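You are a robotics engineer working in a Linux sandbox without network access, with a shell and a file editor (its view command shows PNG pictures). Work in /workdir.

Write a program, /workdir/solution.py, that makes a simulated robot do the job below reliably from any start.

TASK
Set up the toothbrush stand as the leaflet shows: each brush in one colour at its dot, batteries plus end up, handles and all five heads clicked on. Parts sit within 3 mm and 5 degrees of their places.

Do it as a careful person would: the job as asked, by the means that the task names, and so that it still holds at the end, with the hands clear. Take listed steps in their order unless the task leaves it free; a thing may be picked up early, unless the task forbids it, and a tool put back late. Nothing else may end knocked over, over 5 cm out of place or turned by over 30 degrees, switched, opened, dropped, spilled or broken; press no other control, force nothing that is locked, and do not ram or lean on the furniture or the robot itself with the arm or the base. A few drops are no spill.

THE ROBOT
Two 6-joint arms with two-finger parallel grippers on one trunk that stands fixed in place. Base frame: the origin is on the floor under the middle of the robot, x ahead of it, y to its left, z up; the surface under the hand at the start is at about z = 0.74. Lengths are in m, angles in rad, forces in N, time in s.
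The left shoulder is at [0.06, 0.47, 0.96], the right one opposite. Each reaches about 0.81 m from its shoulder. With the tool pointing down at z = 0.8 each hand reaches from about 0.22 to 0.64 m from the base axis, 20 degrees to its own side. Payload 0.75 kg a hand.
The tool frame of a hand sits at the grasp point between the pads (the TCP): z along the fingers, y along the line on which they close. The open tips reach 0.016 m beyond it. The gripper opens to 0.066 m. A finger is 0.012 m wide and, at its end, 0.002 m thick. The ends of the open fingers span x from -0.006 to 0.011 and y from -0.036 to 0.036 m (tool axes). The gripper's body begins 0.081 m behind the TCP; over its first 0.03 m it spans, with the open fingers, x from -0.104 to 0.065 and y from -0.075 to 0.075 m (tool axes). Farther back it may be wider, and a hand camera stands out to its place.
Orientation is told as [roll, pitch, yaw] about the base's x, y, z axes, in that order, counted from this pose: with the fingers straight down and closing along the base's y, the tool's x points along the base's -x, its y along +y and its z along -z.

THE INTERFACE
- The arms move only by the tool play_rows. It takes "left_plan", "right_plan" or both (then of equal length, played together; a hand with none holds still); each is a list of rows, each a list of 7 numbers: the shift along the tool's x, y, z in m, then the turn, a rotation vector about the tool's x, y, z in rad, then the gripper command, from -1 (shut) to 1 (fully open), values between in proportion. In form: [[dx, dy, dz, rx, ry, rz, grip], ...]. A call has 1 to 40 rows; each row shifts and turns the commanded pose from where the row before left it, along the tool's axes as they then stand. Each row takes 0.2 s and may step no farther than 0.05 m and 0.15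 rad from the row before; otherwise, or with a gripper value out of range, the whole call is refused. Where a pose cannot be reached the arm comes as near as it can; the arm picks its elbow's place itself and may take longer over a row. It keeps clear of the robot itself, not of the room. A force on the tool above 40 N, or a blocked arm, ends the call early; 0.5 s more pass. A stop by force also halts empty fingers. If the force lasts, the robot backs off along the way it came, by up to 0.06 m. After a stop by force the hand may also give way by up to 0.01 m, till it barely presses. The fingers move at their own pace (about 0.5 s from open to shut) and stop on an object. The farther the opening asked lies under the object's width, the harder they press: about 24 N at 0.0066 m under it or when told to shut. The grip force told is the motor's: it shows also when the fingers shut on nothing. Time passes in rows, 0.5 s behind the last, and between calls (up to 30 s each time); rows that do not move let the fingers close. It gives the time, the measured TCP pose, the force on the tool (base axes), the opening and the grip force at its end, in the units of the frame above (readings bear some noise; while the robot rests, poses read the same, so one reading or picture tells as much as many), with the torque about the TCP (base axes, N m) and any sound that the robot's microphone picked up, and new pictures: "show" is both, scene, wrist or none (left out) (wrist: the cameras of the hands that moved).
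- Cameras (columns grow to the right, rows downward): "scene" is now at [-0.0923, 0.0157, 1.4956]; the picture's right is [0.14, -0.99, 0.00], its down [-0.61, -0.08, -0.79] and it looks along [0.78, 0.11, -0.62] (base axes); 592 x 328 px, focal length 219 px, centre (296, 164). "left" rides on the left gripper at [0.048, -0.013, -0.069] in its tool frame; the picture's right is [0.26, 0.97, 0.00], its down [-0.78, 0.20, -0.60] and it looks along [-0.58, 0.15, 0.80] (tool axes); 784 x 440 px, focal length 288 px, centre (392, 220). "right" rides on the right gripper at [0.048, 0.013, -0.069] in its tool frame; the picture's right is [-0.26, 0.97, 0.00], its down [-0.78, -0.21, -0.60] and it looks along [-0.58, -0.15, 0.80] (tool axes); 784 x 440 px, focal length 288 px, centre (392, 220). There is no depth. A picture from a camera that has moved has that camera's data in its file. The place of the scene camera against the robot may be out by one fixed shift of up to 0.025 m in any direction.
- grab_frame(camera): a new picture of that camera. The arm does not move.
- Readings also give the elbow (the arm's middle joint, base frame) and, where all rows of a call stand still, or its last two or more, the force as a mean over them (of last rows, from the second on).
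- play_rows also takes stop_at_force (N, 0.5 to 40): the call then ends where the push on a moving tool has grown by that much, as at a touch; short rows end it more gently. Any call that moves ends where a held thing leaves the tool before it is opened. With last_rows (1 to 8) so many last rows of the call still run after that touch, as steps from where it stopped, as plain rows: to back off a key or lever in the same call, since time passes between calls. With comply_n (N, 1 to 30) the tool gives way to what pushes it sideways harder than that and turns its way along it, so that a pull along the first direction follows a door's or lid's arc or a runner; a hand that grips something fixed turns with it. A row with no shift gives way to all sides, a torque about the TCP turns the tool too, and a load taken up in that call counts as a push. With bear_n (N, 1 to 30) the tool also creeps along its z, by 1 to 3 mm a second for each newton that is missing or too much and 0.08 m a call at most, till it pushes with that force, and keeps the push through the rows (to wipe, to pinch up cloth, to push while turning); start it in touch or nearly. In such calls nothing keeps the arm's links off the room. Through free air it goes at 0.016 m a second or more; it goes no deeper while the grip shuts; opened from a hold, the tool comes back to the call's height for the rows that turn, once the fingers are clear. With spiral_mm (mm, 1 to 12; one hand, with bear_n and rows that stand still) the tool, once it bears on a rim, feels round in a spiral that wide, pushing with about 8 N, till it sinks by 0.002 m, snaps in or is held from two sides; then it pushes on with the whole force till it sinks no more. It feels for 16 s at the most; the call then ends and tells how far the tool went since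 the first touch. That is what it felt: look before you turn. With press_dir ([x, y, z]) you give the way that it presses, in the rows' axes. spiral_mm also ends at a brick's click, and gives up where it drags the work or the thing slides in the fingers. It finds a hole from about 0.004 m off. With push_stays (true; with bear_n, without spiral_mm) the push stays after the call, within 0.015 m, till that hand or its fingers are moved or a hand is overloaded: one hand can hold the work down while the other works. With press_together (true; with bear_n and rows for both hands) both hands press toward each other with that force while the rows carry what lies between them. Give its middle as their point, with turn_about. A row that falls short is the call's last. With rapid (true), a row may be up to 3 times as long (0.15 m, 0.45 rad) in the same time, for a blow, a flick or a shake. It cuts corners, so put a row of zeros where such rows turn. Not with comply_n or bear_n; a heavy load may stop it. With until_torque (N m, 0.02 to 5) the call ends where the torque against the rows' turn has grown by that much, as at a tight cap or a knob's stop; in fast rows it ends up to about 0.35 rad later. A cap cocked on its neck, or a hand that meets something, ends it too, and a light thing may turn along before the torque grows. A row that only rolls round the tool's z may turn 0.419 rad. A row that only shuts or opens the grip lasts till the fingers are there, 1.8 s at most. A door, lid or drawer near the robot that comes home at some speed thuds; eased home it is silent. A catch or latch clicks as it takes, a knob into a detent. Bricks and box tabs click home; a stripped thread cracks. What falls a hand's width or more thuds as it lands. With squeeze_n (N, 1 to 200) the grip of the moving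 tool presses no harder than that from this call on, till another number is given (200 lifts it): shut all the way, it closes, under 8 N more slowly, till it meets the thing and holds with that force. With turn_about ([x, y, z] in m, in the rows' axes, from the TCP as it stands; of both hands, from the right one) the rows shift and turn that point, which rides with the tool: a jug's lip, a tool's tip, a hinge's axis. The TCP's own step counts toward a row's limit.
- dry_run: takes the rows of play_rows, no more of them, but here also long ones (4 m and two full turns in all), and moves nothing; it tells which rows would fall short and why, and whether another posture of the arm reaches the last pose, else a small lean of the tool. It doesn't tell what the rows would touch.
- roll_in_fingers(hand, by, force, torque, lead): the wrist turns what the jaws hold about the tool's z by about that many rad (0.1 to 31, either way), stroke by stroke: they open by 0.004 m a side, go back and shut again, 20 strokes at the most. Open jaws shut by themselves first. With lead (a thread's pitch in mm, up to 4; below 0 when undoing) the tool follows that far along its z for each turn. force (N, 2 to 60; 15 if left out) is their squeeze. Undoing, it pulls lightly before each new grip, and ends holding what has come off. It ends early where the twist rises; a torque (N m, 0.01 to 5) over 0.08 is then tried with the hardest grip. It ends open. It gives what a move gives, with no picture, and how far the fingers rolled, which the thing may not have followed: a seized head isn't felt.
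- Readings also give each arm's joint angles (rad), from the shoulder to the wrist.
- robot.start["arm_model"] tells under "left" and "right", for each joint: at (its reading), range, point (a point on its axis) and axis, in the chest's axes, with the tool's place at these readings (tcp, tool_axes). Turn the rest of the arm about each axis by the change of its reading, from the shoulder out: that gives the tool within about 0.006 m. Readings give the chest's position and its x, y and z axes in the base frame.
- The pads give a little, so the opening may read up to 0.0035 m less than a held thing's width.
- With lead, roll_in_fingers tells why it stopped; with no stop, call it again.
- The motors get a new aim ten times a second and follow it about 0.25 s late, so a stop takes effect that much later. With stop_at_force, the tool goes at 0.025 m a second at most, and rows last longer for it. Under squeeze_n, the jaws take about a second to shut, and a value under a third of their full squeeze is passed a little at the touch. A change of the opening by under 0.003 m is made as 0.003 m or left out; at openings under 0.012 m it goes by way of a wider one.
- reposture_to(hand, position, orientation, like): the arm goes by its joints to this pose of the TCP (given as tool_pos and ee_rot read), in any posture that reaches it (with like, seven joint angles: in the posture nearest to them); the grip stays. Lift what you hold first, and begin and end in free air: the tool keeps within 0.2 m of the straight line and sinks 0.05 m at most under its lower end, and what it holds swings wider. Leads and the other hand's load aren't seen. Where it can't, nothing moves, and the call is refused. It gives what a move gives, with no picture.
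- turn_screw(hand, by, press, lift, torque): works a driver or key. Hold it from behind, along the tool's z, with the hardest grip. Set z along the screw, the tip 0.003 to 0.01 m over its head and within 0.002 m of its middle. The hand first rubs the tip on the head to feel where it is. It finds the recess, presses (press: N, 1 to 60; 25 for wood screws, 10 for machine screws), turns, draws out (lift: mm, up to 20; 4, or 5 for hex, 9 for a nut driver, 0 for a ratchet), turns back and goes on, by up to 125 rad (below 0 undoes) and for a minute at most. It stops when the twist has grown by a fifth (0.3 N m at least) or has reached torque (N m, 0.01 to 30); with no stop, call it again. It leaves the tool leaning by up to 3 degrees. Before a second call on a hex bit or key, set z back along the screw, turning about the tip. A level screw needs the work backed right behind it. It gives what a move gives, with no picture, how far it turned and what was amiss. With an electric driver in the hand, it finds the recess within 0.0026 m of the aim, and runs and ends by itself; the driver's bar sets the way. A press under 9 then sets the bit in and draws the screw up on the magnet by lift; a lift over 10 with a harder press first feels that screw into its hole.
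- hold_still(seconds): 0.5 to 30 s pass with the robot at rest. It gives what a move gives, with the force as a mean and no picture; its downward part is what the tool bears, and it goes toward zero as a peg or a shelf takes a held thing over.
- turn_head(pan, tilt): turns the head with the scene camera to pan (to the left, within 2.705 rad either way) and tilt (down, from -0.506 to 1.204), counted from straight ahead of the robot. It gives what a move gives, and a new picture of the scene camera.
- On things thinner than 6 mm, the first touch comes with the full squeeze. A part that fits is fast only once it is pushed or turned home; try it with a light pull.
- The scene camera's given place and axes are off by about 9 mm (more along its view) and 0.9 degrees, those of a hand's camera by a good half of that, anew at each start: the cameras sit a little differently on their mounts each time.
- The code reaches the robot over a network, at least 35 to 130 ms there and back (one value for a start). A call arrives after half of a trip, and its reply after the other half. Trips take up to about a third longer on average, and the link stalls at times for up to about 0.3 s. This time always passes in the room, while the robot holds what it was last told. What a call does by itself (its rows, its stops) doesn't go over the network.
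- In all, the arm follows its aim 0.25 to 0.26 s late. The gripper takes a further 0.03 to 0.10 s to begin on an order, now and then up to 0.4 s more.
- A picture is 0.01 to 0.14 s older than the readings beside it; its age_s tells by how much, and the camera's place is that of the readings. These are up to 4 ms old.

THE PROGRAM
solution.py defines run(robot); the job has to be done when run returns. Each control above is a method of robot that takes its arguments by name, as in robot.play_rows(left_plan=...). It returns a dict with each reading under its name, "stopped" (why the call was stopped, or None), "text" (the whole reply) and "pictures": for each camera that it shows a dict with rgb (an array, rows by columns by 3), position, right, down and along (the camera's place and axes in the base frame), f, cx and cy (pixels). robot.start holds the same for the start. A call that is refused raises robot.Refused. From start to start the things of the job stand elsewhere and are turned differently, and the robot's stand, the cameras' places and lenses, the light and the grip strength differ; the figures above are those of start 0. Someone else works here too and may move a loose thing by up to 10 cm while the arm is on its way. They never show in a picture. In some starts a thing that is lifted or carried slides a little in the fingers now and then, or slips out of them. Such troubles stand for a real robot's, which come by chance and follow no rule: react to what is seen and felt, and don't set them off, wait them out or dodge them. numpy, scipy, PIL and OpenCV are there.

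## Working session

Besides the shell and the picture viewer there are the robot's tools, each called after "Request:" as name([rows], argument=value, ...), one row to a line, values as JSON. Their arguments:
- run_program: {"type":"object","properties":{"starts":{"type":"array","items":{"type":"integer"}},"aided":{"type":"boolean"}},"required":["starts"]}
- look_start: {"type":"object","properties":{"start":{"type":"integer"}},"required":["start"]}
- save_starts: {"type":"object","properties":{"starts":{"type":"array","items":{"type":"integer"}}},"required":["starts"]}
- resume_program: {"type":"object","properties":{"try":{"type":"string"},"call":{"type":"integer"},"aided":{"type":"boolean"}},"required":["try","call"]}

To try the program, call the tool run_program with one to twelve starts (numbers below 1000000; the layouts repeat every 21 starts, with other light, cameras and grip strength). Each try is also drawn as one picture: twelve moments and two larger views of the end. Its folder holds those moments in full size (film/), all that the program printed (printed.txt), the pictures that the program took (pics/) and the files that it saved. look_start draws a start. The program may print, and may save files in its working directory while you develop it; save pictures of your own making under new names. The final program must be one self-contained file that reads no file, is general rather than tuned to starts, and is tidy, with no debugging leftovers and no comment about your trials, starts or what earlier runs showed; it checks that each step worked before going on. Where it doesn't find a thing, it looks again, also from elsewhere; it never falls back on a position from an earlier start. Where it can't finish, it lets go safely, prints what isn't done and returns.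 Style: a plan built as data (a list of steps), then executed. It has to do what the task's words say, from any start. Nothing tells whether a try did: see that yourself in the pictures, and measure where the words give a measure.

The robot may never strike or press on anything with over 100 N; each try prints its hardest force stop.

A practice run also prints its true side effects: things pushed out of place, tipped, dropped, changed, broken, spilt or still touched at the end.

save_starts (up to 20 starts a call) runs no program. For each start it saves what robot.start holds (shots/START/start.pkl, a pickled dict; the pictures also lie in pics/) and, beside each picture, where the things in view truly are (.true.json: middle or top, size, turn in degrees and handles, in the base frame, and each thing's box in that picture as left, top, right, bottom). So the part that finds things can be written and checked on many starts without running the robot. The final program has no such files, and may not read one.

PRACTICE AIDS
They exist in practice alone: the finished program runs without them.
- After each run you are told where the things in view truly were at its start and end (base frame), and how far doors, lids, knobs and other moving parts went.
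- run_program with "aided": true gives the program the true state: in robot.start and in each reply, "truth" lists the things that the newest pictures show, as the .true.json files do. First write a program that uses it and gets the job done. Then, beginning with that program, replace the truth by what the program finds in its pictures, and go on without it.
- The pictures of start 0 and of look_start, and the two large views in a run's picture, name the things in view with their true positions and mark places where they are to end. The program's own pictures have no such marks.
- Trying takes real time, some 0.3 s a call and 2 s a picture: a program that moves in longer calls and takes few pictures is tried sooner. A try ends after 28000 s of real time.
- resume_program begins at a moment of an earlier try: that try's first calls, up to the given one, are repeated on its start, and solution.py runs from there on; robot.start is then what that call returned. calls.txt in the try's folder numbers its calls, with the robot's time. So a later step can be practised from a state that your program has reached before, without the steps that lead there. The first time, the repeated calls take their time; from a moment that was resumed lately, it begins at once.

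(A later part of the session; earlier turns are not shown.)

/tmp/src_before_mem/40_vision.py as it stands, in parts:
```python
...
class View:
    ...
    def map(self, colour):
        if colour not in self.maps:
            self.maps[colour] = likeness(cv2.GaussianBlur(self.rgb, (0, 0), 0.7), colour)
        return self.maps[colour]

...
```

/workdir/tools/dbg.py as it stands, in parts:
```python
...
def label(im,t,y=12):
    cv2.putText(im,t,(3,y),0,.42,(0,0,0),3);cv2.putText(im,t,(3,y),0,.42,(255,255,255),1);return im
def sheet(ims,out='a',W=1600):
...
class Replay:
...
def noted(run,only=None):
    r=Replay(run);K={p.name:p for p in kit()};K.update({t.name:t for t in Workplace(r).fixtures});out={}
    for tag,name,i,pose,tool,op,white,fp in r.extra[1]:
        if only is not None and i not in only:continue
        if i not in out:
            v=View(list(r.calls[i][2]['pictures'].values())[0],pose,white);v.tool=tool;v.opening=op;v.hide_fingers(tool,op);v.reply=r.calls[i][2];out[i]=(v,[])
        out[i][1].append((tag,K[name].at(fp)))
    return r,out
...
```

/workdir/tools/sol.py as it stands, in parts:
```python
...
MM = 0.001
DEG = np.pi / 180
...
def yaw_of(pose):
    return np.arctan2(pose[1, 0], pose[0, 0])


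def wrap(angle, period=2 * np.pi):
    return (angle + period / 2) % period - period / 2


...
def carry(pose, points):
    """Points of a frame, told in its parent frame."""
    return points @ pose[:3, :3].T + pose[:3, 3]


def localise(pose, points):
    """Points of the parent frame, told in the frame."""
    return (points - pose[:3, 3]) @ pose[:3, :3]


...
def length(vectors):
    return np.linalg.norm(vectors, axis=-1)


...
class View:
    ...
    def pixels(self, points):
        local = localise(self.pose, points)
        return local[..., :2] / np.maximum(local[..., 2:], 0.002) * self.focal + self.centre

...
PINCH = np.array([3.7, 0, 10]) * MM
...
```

```bash
cd /workdir; for s in 3 7; do awk '/STEP head hood/{f=1} /STEP hood/{f=0} f' runs/028_start$s/printed.txt | grep -v "stand stand\|spotter\|side head\|^  *[0-9]*:\|MARK\|ENTRY\|at \[" | cut -c1-250 | sed 's/  */ /g'; done
```

```text
STEP head hood head [('right', 0.1, 16, 13)] call 879 t1607 cpu129
 [883]board peg board m0.81/0.90 n272 [-0.6 -0.8 0.8] [-0.5 -0.2 -0.2]
 [883]pre head m0.76/0.78 n110 [-0.1 -0.5 1.3] [-0.2 -0. -0. ]
 [887]pre head m0.68/0.69 n190 [ 0.2 -0.5 -0.1] [-0.1 -0.1 -0. ]
 grip [ 0.4 0.1 -0.5 -1.2 -3.7 -4.4] 13.2 30.8
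 lift [0.6, -0.1, -3.4] [-1.06 0.34 -2.03]
 [891]held head m0.73/0.73 n147 [ 0.1 -0. -0.4] [ 0.1 -0.1 -0. ]
 tufts -1.0 0.58 303
 [894]held head m0.78/0.78 n150 [-0. 0.1 0.2] [-0.2 0.2 0.1]
 tufts -0.5 0.62 306
 miss [ -1.28 -0.62 -30.9 ] [-0.3 -0.2 0.3]
 [897]held head m0.78/0.78 n150 [-0. 0. 0.] [ 0. -0.1 -0. ]
 tufts -0.4 0.61 301
 miss [ -0.47 0.26 -29.73] [-0.2 -0.1 0.5]
 [900]held head m0.77/0.78 n153 [-0. 0. 0.] [-0. 0.1 0. ]
 tufts 0.2 0.62 311
 miss [ -1.49 -1.53 -22.29] [-0.2 0.3 -0. ]
 [904]held head m0.75/0.76 n151 [-0. -0. -0.] [ 0. -0.1 -0. ]
 tufts -0.4 0.6 304
 miss [ 0.16 0.33 -21.83] [ 0.2 0.1 -0.1]
 [909]held head m0.74/0.74 n152 [ 0. -0.2 -0. ] [ 0.3 0.1 -0.1]
 tufts -0.7 0.61 301
 miss [ 0.29 -0.14 -14.12] [0.5 0.1 0. ]
 0N:14.1(-0) [-0.4 0.1] 0.2 2N:14.1(5) [-0.4 -0.1] 0.3 4N:13.3(0) [-0.9 -0.8] 0.2 6N:7.4(4) [-0.9 -0.7] 0.4 2N:5.2(5) [-0.6 -0.8] 0.3 2N:4.0(9) [-0.6 -0.7] 0.4 2N:2.7(14) [-0.4 -0.6] 0.4 2N:2.6(15) [-0.4 -0.6] 0.4 4N:2.4(16
 [922]held head m0.68/0.67 n125 [ 0. 0.3 -0.9] [-0. -0.6 0. ]
 tufts -1.3 0.54 298
 miss [ 0.66 0.52 -0.25] [-0.1 0.8 0.4]
 [926]base head m0.64/0.63 n79 [-0.2 -0.7 -0.8] [ 0. -0. -0.]
 sits head 0.64 0.63 [-0.19 -0.69 -0.83]
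STEP head hood head [('right', 0.1, 16, 13)] call 927 t1688 cpu135
 [931]board peg board m0.93/0.97 n181 [-1.8 -0.6 0. ] [-0.5 0.4 0.9]
 [931]pre head m0.84/0.86 n105 [-0.4 -0.2 1.4] [-0.3 -0. -0. ]
 [935]pre head m0.66/0.67 n181 [ 0.1 -0.5 -0.1] [-0.3 -0.1 0. ]
 grip [ 1.4 0.7 0.1 3.4 -1.9 -1.6] 13.4 31.3
 lift [1.5, 0.5, -2.8] [-0.14 0.66 -0.44]
 [939]held head m0.73/0.74 n140 [ 0.5 0.1 -0.4] [-0.2 0.5 0.1]
 tufts -0.1 0.56 394
 [942]held head m0.54/0.56 n138 [-0. 0. -0.2] [ 0. -0.8 -0. ]
 tufts -4.9 0.55 398
 miss [ -1.3 0.52 -28.96] [0.4 0.6 2. ]
 [945]held head m0.58/0.60 n140 [ 0. 0. -0.] [-0. 0.1 0. ]
 tufts -3.1 0.54 402
 miss [ -1.45 1.55 -27.12] [0.3 0.4 3.1]
 [948]held head m0.62/0.63 n136 [ 0.5 0.1 -0.9] [-0.1 0.1 0. ]
 tufts -2.1 0.57 395
 miss [ 0.23 -0.78 -23.35] [-0.5 -0.1 1. ]
 [952]held head m0.64/0.65 n130 [ 0.5 0.1 -0.2] [-0.9 3.8 0.3]
 tufts -0.6 0.39 367
 miss [ -0.01 -0.39 -19.9 ] [-3.2 -2.4 0.3]
 [958]held head m0.60/0.61 n138 [ 0.1 0.1 -0. ] [-0. -0.1 0. ]
 tufts -0.6 0.42 367
 miss [ 0.22 -0.79 -20.31] [-0.2 0. 0.4]
 [963]held head m0.53/0.53 n152 [ 0.3 -0.1 -2.1] [ 0.5 -1.7 -0.1]
 tufts 4.5 0.28 414
 miss [ 0.28 0.18 -13.41] [ 1.7 1.3 -2.7]
 0N:10.8(-2) [-0.5 -0.4] 0.0 2N:7.5(6) [-0.2 -0.8] -0.0 2N:5.4(8) [-0.4 -0.9] 0.1 2N:5.4(11) [-0.3 -0.9] 0.0 4N:4.5(13) [-0.2 -0.9] -0.1 6N:3.4(15) [-0.2 -1.2] 0.2 6N:2.9(16) [-0.1 -1.2] 0.1 8N:2.5(20) [-0. -1.2] -0.0 12N:-
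 [975]held head m0.64/0.64 n108 [ 0.1 0.1 -0.7] [-0.3 2.1 0.1]
 tufts -2.7 0.44 376
 miss [0.17 1.26 0.99] [-1.4 -1.7 1.1]
 [979]base head m0.60/0.60 n87 [-0.9 -0.5 -0.9] [-0.3 0.5 -0. ]
 sits head 0.6 0.6 [-0.61 -0.3 -0.94]
TRUE brush head [-0.4 0.3 -0.1] yaw -6.0 tilt 1 stand [0.355, -0.051] -142.0
STEP head hood head [('right', 0.1, 16, 13)] call 939 t1788 cpu161
 [943]board peg board m0.61/0.78 n260 [-0.4 -0.6 -0.4] [-0.6 0.2 0.1]
 [943]pre head m0.58/0.59 n110 [-0.3 -0.1 1.3] [-0.4 0.5 -0. ]
 [947]pre head m0.50/0.51 n202 [-0.3 -0.6 0.8] [-0.1 -0.1 -0. ]
 grip [ 0.7 0.3 -0.2 0.3 -0.5 0.2] 13.4 28.1
 lift [-0.5, -0.9, -3.7] [-0.76 -0.73 -1.09]
 [951]held head m0.52/0.53 n156 [ 0.3 0.1 -0.5] [ 0.3 -0.1 -0.1]
 tufts 1.6 0.33 307
 [954]held head m0.42/0.42 n151 [ 0.1 -0. -0.1] [ 0.1 0. -0. ]
 [954]slip head m0.36/0.37 n153 [ 0.2 0.1 -0.2] [ 0.1 -0.2 -0. ]
 [954]slip head m0.30/0.30 n157 [ 0. -0. 0.3] [-10.5 1.5 -34.4]
 tufts -0.6 0.32 295
 miss [ 0.23 -0.74 -29.96] [-0.1 0.1 0.4]
 [957]held head m0.43/0.43 n155 [-0.1 -0. 0.1] [-0. 0.1 0. ]
 tufts -0.6 0.31 298
 miss [ -0. 0.61 -26.97] [-0.1 -0.2 0.6]
 [960]held head m0.45/0.46 n154 [ 0.8 0.1 -1.5] [ 0.1 -0.3 -0. ]
 tufts 0.4 0.33 297
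 miss [ -0.15 -0.64 -21.49] [ 0.3 0.1 -0.1]
 [965]held head m0.43/0.43 n154 [ 0.7 -0.1 -1.7] [ 0.4 -0.2 -0.1]
 tufts -0.4 0.32 283
 miss [ -0.13 -1.09 -15.45] [ 0.2 0.5 -0.3]
 0N:15.5(1) [-0.1 0.8] 0.2 2N:15.4(2) [-0.1 0.7] 0.3 4N:14.5(1) [-0.3 -0.4] 0.0 6N:8.0(6) [-0.8 -1. ] -0.1 2N:5.6(6) [-0.7 -0.6] 0.0 2N:4.7(9) [-0.8 -0.6] 0.3 4N:4.0(12) [-0.8 -0.6] 0.4 6N:3.0(15) [-0.4 -0.5] 0.5 6N:2.9(16
 [978]held head m0.48/0.47 n120 [-0.5 -0.1 -0.2] [-0.2 1.6 0.1]
 tufts -2.5 0.28 286
 miss [ 0.17 0.76 -0.4 ] [-0.2 -1.3 0.7]
 [982]base head m0.41/0.41 n85 [ 0.3 -0.9 0.1] [-0.2 0.1 -0. ]
 sits head 0.41 0.41 [ 0.4 -0.82 0.13]
STEP head hood head [('right', 0.1, 16, 13)] call 983 t1863 cpu166
 [987]board peg board m0.82/0.90 n183 [-0.3 -0.5 0.8] [-0.2 -0.1 0. ]
 [987]pre head m0.74/0.76 n104 [-0.4 -0.1 2. ] [-0.1 0. -0. ]
 [991]pre head m0.54/0.56 n190 [ 0.1 -0.1 -0.5] [-0.2 0.1 0. ]
 grip [ 2. 1. 0.7 6.2 -9.1 0.8] 13.4 28.4
 lift [1.8, 1.5, -3.4] [ 1.7 -0.15 1.25]
 [995]held head m0.56/0.58 n158 [1.1 0.2 0. ] [-0.1 1. 0. ]
 tufts -2.7 0.38 411
 [998]held head m0.40/0.41 n157 [-0.5 -0.4 0.1] [ 0.4 -0.8 -0.1]
 [998]slip head m0.37/0.37 n157 [-0.5 -0.3 0.1] [ 0.4 -0.9 -0.1]
 [998]slip head m0.25/0.25 n156 [ 0.2 0.4 -0.3] [ 9.7 0.1 34.7]
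 tufts -4.0 0.38 405
 miss [ -0.85 -0.21 -26.39] [0.4 0.2 1.4]
 [1001]held head m0.39/0.40 n155 [ 0.1 0.1 -0.1] [-0. -0.2 0. ]
 tufts -3.0 0.36 399
 miss [ -0.24 1.1 -23.85] [0.7 0.3 2.6]
 [1004]held head m0.45/0.46 n154 [ 0.1 -0.1 -0.7] [ 0.1 -0.1 -0. ]
 tufts -1.1 0.39 401
 miss [ -1.35 -0.55 -23.51] [-0.1 0. 0.6]
 [1007]held head m0.42/0.43 n152 [ 0.2 0.1 -0.6] [-0. 0.2 0. ]
 tufts -1.1 0.39 399
 miss [ -0.37 0.05 -20.38] [-0.2 0. 0.6]
 [1012]held head m0.38/0.38 n145 [-0.3 0.1 0.6] [ 0.3 -0.2 -0.1]
 tufts -1.5 0.26 373
 miss [ -0.23 -0.08 -13.27] [0.7 0.4 0. ]
 0N:13.1(1) [-0.2 0.6] 0.5 2N:13.1(-1) [-0.2 0.6] 0.5 4N:13.1(0) [-0.9 -0.3] 0.3 6N:13.0(1) [-1.4 -0.2] 0.2 8N:4.3(7) [-0.8 -1.4] 0.3 2N:4.1(10) [-0.7 -1.2] 0.4 4N:3.0(12) [-0.2 -1.2] 0.5 4N:2.9(13) [-0.2 -1.2] 0.5 6N:2.1(
 [1029]held head m0.25/0.27 n114 [-1.8 0.9 -0.6] [-1.3 1. 0.4]
 [1029]slip head m0.25/0.26 n121 [-0.7 -0.6 -7.2] [ 0.6 -0. -0.2]
 [1029]slip head m0.13/0.12 n109 [ 14.3 -0.2 -12.2] [-1.4 50.5 1.2]
 tufts 0.1 0.16 390
 miss [-1.92 1.92 6.47] [-1. 0.6 -0.8]
 [1033]base head m0.44/0.44 n89 [-1.3 -0.4 -0.1] [-0.4 0.2 -0. ]
 sits head 0.44 0.44 [-1.2 -0.14 -0.14]
```

```bash
cd /workdir/tools; cat > t30.py <<'E'
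from dbg import *
import sys
r,N=noted(sys.argv[1],[int(a) for a in sys.argv[2:]]);ims=[]
for j in map(int,sys.argv[2:]):
    v,L=N[j];t=[l[1] for l in L if l[1].kind=='head'][0];c=v.pixels(carry(t.pose,np.array([0,-3,64])*MM));d=length(v.eye-carry(t.pose,Z*.066));h=int(.017*v.focal/d)
    im=cv2.warpAffine(v.raw,np.array([[-200/h,0,200+c[0]*200/h],[0,-200/h,200+c[1]*200/h]]),(400,400),flags=cv2.INTER_CUBIC)[...,::-1].copy()
    e=localise(t.pose,v.eye)-Z*.066;ims.append(label(im,f"{j} az{np.degrees(np.arctan2(e[0],-e[1])):.0f} el{np.degrees(np.arctan2(e[2],length(e[:2]))):.0f} d{d*1e3:.0f}"))
sheet(ims)
E
python t30.py 028_start3 883 887 891 922 926 935 939 942 952 963 975 979
```

```text
(no output)
```

View /workdir/view/a.png

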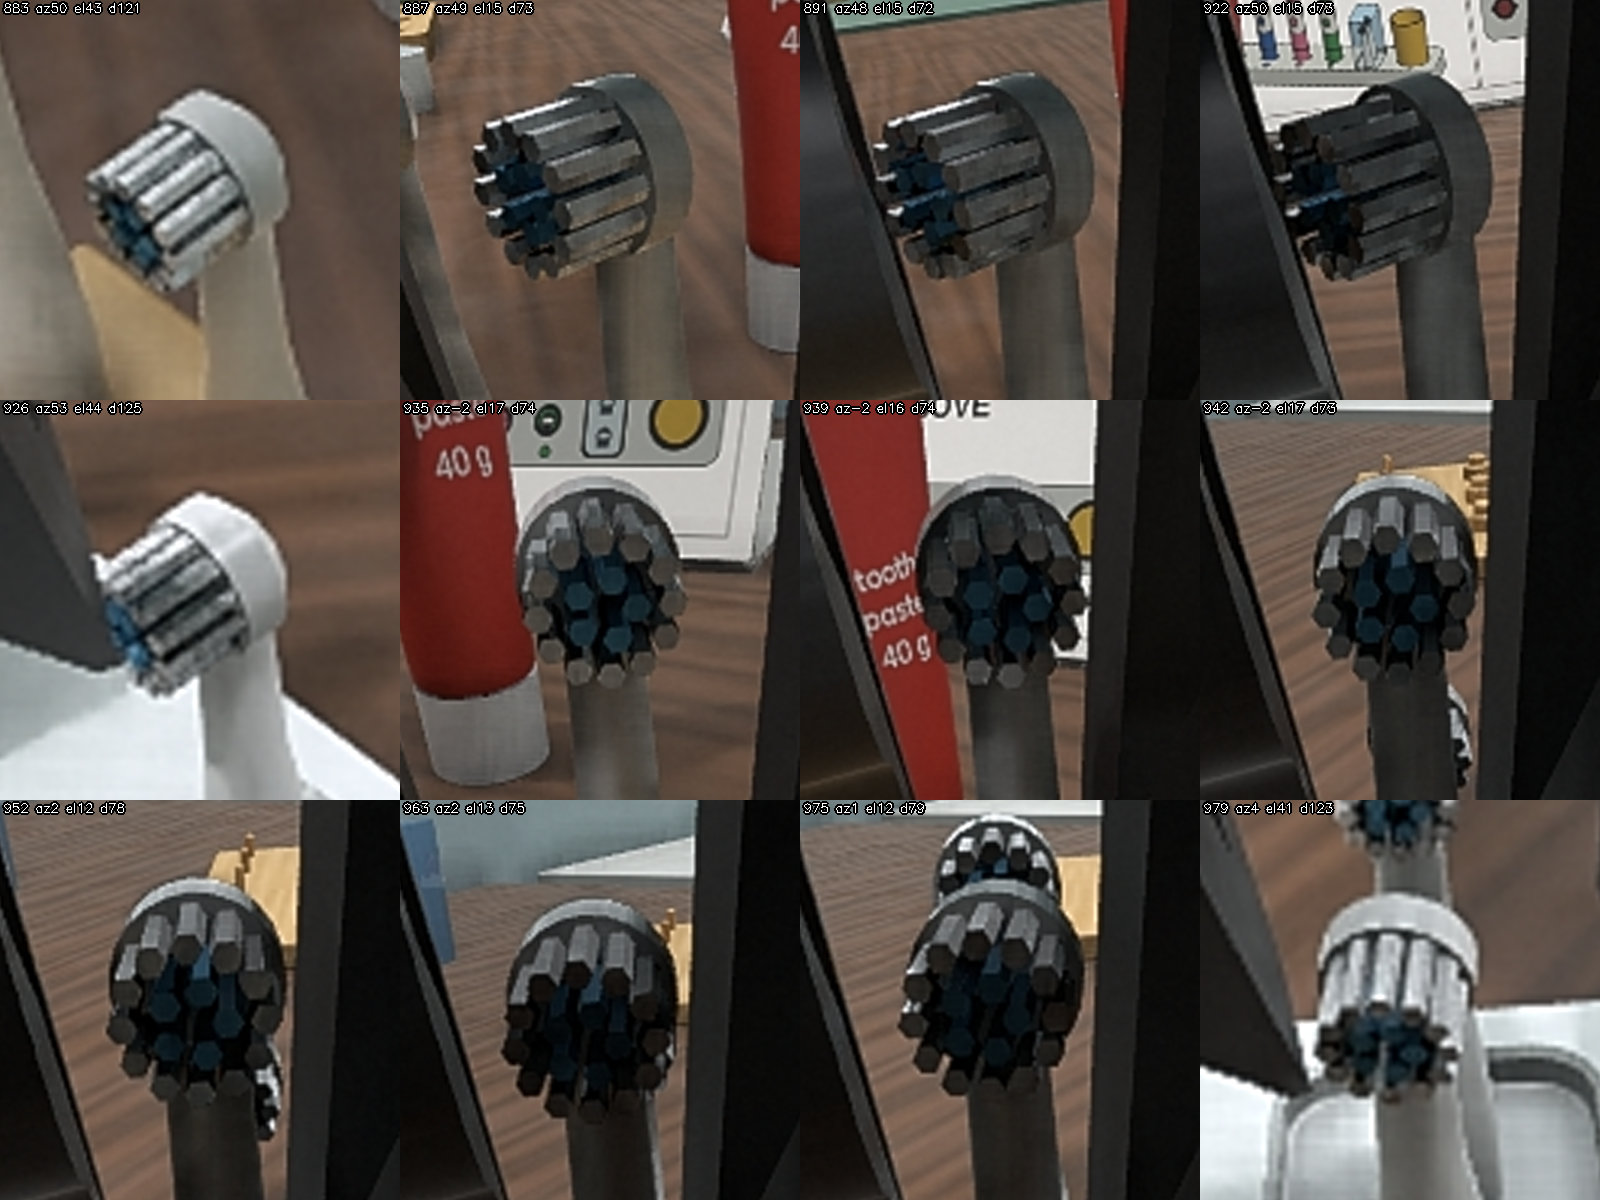

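```bash
cd /workdir/tools; cat > a2.py <<'E'
from dbg import *
rows=[]
for run in sorted(glob.glob('/workdir/runs/02[678]_*')):
    run=run.split('/')[-1]
    try:r=Replay(run)
    except Exception:continue
    cur=None
    for tag,name,i,pose,tool,op,white,fp in r.extra[1]:
        if name!='head':continue
        y=localise(fp,tool[:3,3]+tool[:3,1])-localise(fp,tool[:3,3]);az=np.degrees(np.arctan2(-y[0],y[1]))
        z=localise(fp,carry(tool,PINCH))[2]*1e3
        if tag=='pre':
            if cur and len(cur)>2:rows.append(cur)
            cur=[(run,i,round(z)),az]
        if tag=='held' and cur:cur.append((az,op))
    if cur and len(cur)>2:rows.append(cur)
for c in sorted(rows,key=lambda c:c[1]%180):print(c[0][0][2:],c[0][1:],f"{c[1]%180:.0f}:",*[f"{wrap(a-c[1],360):.0f}" for a,o in c[3:11]],'| op',*[f"{o*1e3:.1f}" for a,o in (c[2],c[3] if len(c)>3 else c[2],c[-1])])
E
python a2.py
```

```text
8_start1 (777, 22) 0: 3 3 3 3 3 | op 13.7 13.7 13.7
8_start30 (696, 23) 0: 4 4 3 2 2 2 2 | op 13.7 13.7 13.7
8_start7 (791, 22) 10: 6 4 4 3 4 4 5 5 | op 13.4 13.4 13.1
8_start26 (740, 21) 10: 5 5 4 4 4 | op 13.4 13.4 13.1
8_start35 (903, 21) 10: -0 0 1 1 2 1 1 | op 13.7 13.7 13.3
8_start18 (837, 22) 10: -0 -0 0 -0 0 | op 13.4 13.4 13.4
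6_start21 (609, 20) 20: 2 2 2 2 1 1 | op 13.0 13.0 13.0
8_start1 (727, 23) 30: -1 -1 -1 -1 -1 -1 | op 13.0 12.9 12.9
8_start1 (823, 21) 30: -1 -1 -1 -1 -1 | op 13.2 13.2 13.2
6_start32 (357, 22) 30: -1 -1 -1 -1 -2 -2 -3 -3 | op 13.1 13.1 12.9
8_start35 (956, 22) 30: -1 -1 -1 -1 -2 -2 | op 13.3 13.3 13.0
6_start21 (657, 21) 50: 2 2 3 3 3 3 3 3 | op 13.4 13.4 13.1
8_start18 (913, 23) 80: 0 0 0 0 0 1 2 4 | op 13.4 13.4 12.8
8_start18 (971, 22) 80: -2 -2 -3 -3 -3 -4 -4 -7 | op 13.4 13.4 13.1
6_start32 (423, 38) 80: -0 -1 -1 -1 -1 -1 -1 | op 9.9 9.9 9.9
6_start24 (430, 36) 90: -1 -1 -1 -1 -1 -1 | op 10.1 10.1 10.1
8_start26 (958, 23) 100: -3 -1 0 1 2 2 4 6 | op 13.4 13.4 13.1
8_start35 (1065, 36) 100: -1 -1 -1 -1 -1 -1 -1 -1 | op 10.1 10.1 10.1
8_start7 (991, 22) 100: 2 4 5 5 6 6 | op 13.4 13.1 13.1
8_start3 (935, 23) 100: 0 2 3 4 4 5 3 | op 13.4 13.2 13.1
8_start1 (916, 22) 100: 0 0 1 1 0 1 1 1 | op 13.3 13.3 13.0
8_start30 (905, 24) 110: -0 1 1 2 2 2 1 | op 13.0 13.0 13.0
8_start30 (847, 22) 140: -4 -5 -5 -5 -5 -5 -5 | op 13.7 13.7 13.7
6_start24 (354, 22) 150: -2 0 1 2 3 3 3 | op 13.2 13.2 13.2
8_start18 (791, 22) 150: 1 1 1 1 2 | op 13.1 13.1 13.1
8_start3 (800, 23) 150: 0 0 1 1 1 | op 13.1 13.1 13.0
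8_start26 (883, 23) 150: 1 1 1 1 1 2 2 2 | op 13.1 13.1 13.1
8_start26 (789, 22) 150: 2 3 4 5 5 5 | op 13.1 13.1 13.1
8_start3 (754, 23) 150: 1 1 1 1 1 | op 13.2 13.2 13.1
6_start24 (306, 22) 150: 2 4 5 6 6 6 | op 13.2 13.2 13.2
8_start1 (867, 21) 150: 3 3 3 3 4 4 | op 13.0 13.0 13.0
8_start7 (947, 21) 150: -1 -1 -1 -1 -1 | op 13.4 13.4 13.1
8_start7 (904, 21) 150: -1 0 1 1 1 | op 13.1 13.1 13.1
8_start35 (1008, 23) 150: -1 -1 -0 -0 0 0 1 | op 13.3 13.3 13.0
8_start26 (839, 23) 150: 4 5 5 5 5 | op 13.1 13.1 13.1
8_start3 (887, 21) 150: 1 1 1 1 1 2 | op 13.1 13.1 13.2
6_start26 (854, 22) 150: 5 5 6 6 6 6 6 6 | op 13.1 13.1 13.1
8_start30 (802, 22) 150: 3 4 4 4 4 | op 13.1 13.1 13.0
6_start21 (430, 20) 160: -1 -2 -2 -2 -3 -3 -3 -3 | op 13.0 13.0 13.0
8_start30 (750, 23) 160: -1 -2 -2 -2 -3 -4 | op 13.0 13.0 13.0
6_start21 (553, 22) 160: -1 -2 -3 -3 -2 | op 13.0 13.0 13.0
8_start18 (743, 22) 170: -6 -6 -7 -7 -7 -8 | op 13.1 13.1 13.1
8_start7 (851, 22) 180: 3 -0 -3 -6 -8 -9 -10 -12 | op 13.8 13.8 13.4
6_start32 (303, 22) 180: 1 0 0 0 0 -0 | op 13.8 13.6 13.8
8_start35 (838, 23) 180: 10 8 5 3 1 -0 -1 -1 | op 13.7 13.7 14.0
8_start3 (844, 21) 180: 2 2 1 1 0 | op 13.7 13.7 13.7
8_start18 (883, 23) 180: -1 | op 13.8 13.8 13.8
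```

```bash
cd /workdir/tools; cat > a2.py <<'E'
from dbg import *
import sys
rows=[];kind=sys.argv[1]
for run in sorted(glob.glob('/workdir/runs/02[68]_*')):
    run=run.split('/')[-1]
    try:r=Replay(run)
    except Exception:continue
    cur=None
    for tag,name,i,pose,tool,op,white,fp in r.extra[1]:
        if kind not in name or 'board' in name or tag not in('pre','held','base'):continue
        T=[t for t in r.calls[i][2]['truth'] if kind in t['name'] and name.split()[0] in t['name'] and 'board' not in t['name']]
        if not T:continue
        az=np.degrees(np.arctan2(-tool[0,1],tool[1,1]))-T[0]['yaw'];err=wrap(yaw_of(fp)/DEG-T[0]['yaw'],180)
        z=localise(fp,carry(tool,PINCH))[2]*1e3
        if tag=='pre':
            if cur and len(cur)>2:rows.append(cur)
            cur=[(run,i,round(z)),(az,err)]
        if tag=='held' and cur:cur.append((az,op,err))
    if cur and len(cur)>2:rows.append(cur)
for c in sorted(rows,key=lambda c:c[1][0]%180):print(c[0][0][2:],c[0][1:],f"{c[1][0]%180:.0f}:",*[f"{wrap(a-c[1][0],360):.0f}" for a,o,e in c[2:12]],'| err',f"{c[1][1]:.0f} {c[2][2]:.0f} {c[-1][2]:.0f}",'| op',*[f"{o*1e3:.1f}" for a,o,e in (c[2],c[-1])])
E
python a2.py tube; python a2.py handle
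```

```text
8_start35 (1176, 98) 0: 0 0 0 1 0 1 -0 -0 -0 0 | err 0 0 6 | op 11.5 11.5
8_start30 (1034, 98) 0: -0 0 0 -0 0 -0 -0 -0 | err 0 0 4 | op 11.5 11.5
8_start3 (1046, 98) 1: -0 0 | err 1 1 1 | op 11.3 11.3
8_start18 (1082, 99) 2: -0 -0 -0 -1 -0 -1 -2 | err 2 2 3 | op 12.2 12.5
6_start32 (623, 99) 2: -0 -1 -1 -1 -1 -1 -1 -2 -1 -2 | err 2 1 -2 | op 11.2 11.2
6_start26 (1470, 99) 7: -3 -3 -3 -3 -3 -3 -4 | err 8 6 1 | op 7.0 7.0
6_start32 (589, 98) 8: -2 -3 | err 8 5 5 | op 9.5 9.5
8_start3 (1080, 31) 30: -1 -1 -1 -1 -0 -0 -0 -1 | err -0 -1 -1 | op 25.4 25.4
6_start24 (570, 31) 31: 1 -4 -4 -3 -4 -3 -5 | err 4 2 -1 | op 24.9 24.6
8_start3 (1156, 31) 53: -1 -1 -1 -1 -1 -1 -1 -1 -1 -1 | err 3 2 2 | op 25.9 26.0
8_start26 (1459, 31) 69: 0 -0 -0 -0 0 -0 -0 0 0 | err -1 -1 -1 | op 25.6 25.6
6_start21 (808, 31) 70: 1 0 | err 3 2 2 | op 25.9 25.9
8_start26 (1095, 32) 70: 1 1 1 1 0 0 0 -1 -4 -8 | err 1 1 -11 | op 25.6 25.0
6_start26 (1174, 32) 70: -0 -0 -0 -0 -1 -1 -0 0 -0 -0 | err 0 -0 -0 | op 25.6 25.3
8_start26 (1243, 31) 70: 1 1 1 0 0 -0 -0 -1 -1 -0 | err 0 1 -5 | op 25.6 25.0
8_start1 (1501, 31) 80: -1 -1 -1 -1 -1 -1 -1 -1 -1 | err -0 -1 -1 | op 26.0 26.0
8_start1 (1223, 30) 80: -0 0 0 0 0 -0 1 -0 0 1 | err -0 -0 -2 | op 26.0 26.0
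8_start1 (1129, 31) 81: -0 -1 -1 -0 -0 -0 -1 -1 -0 -0 | err 0 -0 -1 | op 26.2 26.0
6_start21 (869, 32) 81: 0 0 0 -0 0 -0 1 | err -2 -3 -3 | op 25.9 26.1
8_start1 (1571, 31) 81: -1 -0 -0 -0 -1 -0 -1 -1 -1 0 | err 1 0 -5 | op 26.1 25.0
8_start1 (1444, 31) 82: -0 -1 -1 -1 -1 -1 | err 2 1 0 | op 26.2 25.6
8_start1 (1095, 31) 91: -0 6 | err 1 1 7 | op 26.0 26.0
6_start26 (1141, 33) 92: 0 -13 | err 2 0 -10 | op 25.9 25.9
8_start7 (1137, 31) 120: -0 -1 | err -0 -1 -1 | op 25.9 25.9
6_start24 (540, 97) 175: 1 1 | err -7 -6 -7 | op 7.6 7.6
8_start30 (999, 99) 178: 0 1 | err -1 -1 -1 | op 11.0 11.0
6_start26 (1009, 99) 179: -0 0 0 0 -0 0 0 0 1 1 | err -1 -0 -5 | op 11.2 10.2
8_start26 (1058, 99) 180: 0 0 | err -1 -0 -0 | op 9.6 9.6
8_start30 (522, 66) 0: -1 -1 -0 -0 -0 -1 | err 1 -0 -0 | op 23.8 23.8
8_start7 (594, 68) 1: -1 -1 -1 -1 -1 -1 -1 | err 1 0 0 | op 23.7 23.7
8_start30 (476, 67) 1: -1 -1 -1 -0 -0 -0 | err 1 -0 1 | op 23.8 23.8
6_start35 (217, 68) 9: 1 0 0 0 0 0 1 0 0 1 | err -1 -1 -1 | op 23.8 23.8
8_start35 (489, 68) 9: -0 -0 0 0 0 0 0 -0 0 -0 | err -1 -1 -1 | op 23.4 23.4
8_start35 (544, 68) 20: 0 -0 -0 0 0 0 0 1 0 -0 | err -0 0 0 | op 23.8 23.8
8_start7 (515, 68) 20: -0 -1 -1 -1 -0 -0 -0 -1 -1 -1 | err 1 0 -1 | op 23.7 23.7
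8_start18 (469, 69) 21: -1 -1 -1 -0 -1 -1 -1 | err 1 0 -0 | op 23.4 23.7
8_start3 (506, 68) 79: -0 -0 -0 -0 -0 -1 -0 -1 | err -0 -1 -1 | op 23.5 23.3
8_start26 (442, 67) 79: 0 -0 1 -0 -0 0 | err -0 -0 -0 | op 23.4 23.4
8_start3 (558, 69) 80: 0 -0 -0 -0 -0 -0 0 | err -0 0 -0 | op 23.5 23.5
6_start24 (180, 68) 80: -0 0 0 0 0 -1 | err -0 -0 -1 | op 23.5 23.5
8_start1 (424, 68) 80: 0 1 -0 0 0 -0 0 0 0 0 | err -0 0 0 | op 23.4 23.4
8_start35 (599, 68) 80: -0 0 -0 -0 -0 0 -0 -0 -0 0 | err -0 -1 -0 | op 23.4 23.4
8_start7 (476, 70) 80: -0 0 -0 0 -0 -0 | err -0 -0 -0 | op 23.4 23.4
8_start3 (448, 67) 80: -1 -1 -0 -0 -0 -0 -1 -0 -0 | err -0 -1 -0 | op 23.5 23.5
8_start26 (529, 68) 80: 0 0 -0 -0 -0 -0 | err 0 0 -0 | op 23.4 23.4
8_start1 (540, 69) 81: -0 0 1 0 1 0 -0 | err 0 0 0 | op 23.6 23.6
8_start1 (491, 69) 81: 0 0 -1 -1 0 -1 0 -1 | err 1 1 0 | op 23.6 23.2
6_start21 (244, 67) 81: -0 -1 0 -0 -0 0 0 -1 -0 -0 | err 1 1 1 | op 23.4 23.4
8_start26 (484, 67) 90: -0 -0 0 -0 0 -0 | err -0 -1 -0 | op 23.7 23.7
8_start18 (517, 67) 91: -0 0 -0 0 -0 -0 -0 -0 -0 0 | err 1 0 1 | op 23.7 23.7
8_start18 (431, 68) 100: 0 -0 0 0 -0 -0 | err 1 1 0 | op 23.4 23.4
8_start10 (447, 69) 130: -1 -3 -3 -4 -3 -3 -3 -3 -3 -3 | err 0 -0 -4 | op 23.5 23.5
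6_start32 (174, 69) 178: 1 1 1 0 0 1 -0 | err -2 -1 -2 | op 23.5 23.5
8_start30 (432, 66) 180: 0 -0 -1 -0 -1 -0 0 | err -0 -0 -0 | op 23.9 23.8
6_start30 (390, 66) 180: 0 -0 -0 -0 -0 -0 -0 -0 -0 0 | err -0 -0 1 | op 23.8 23.8
```

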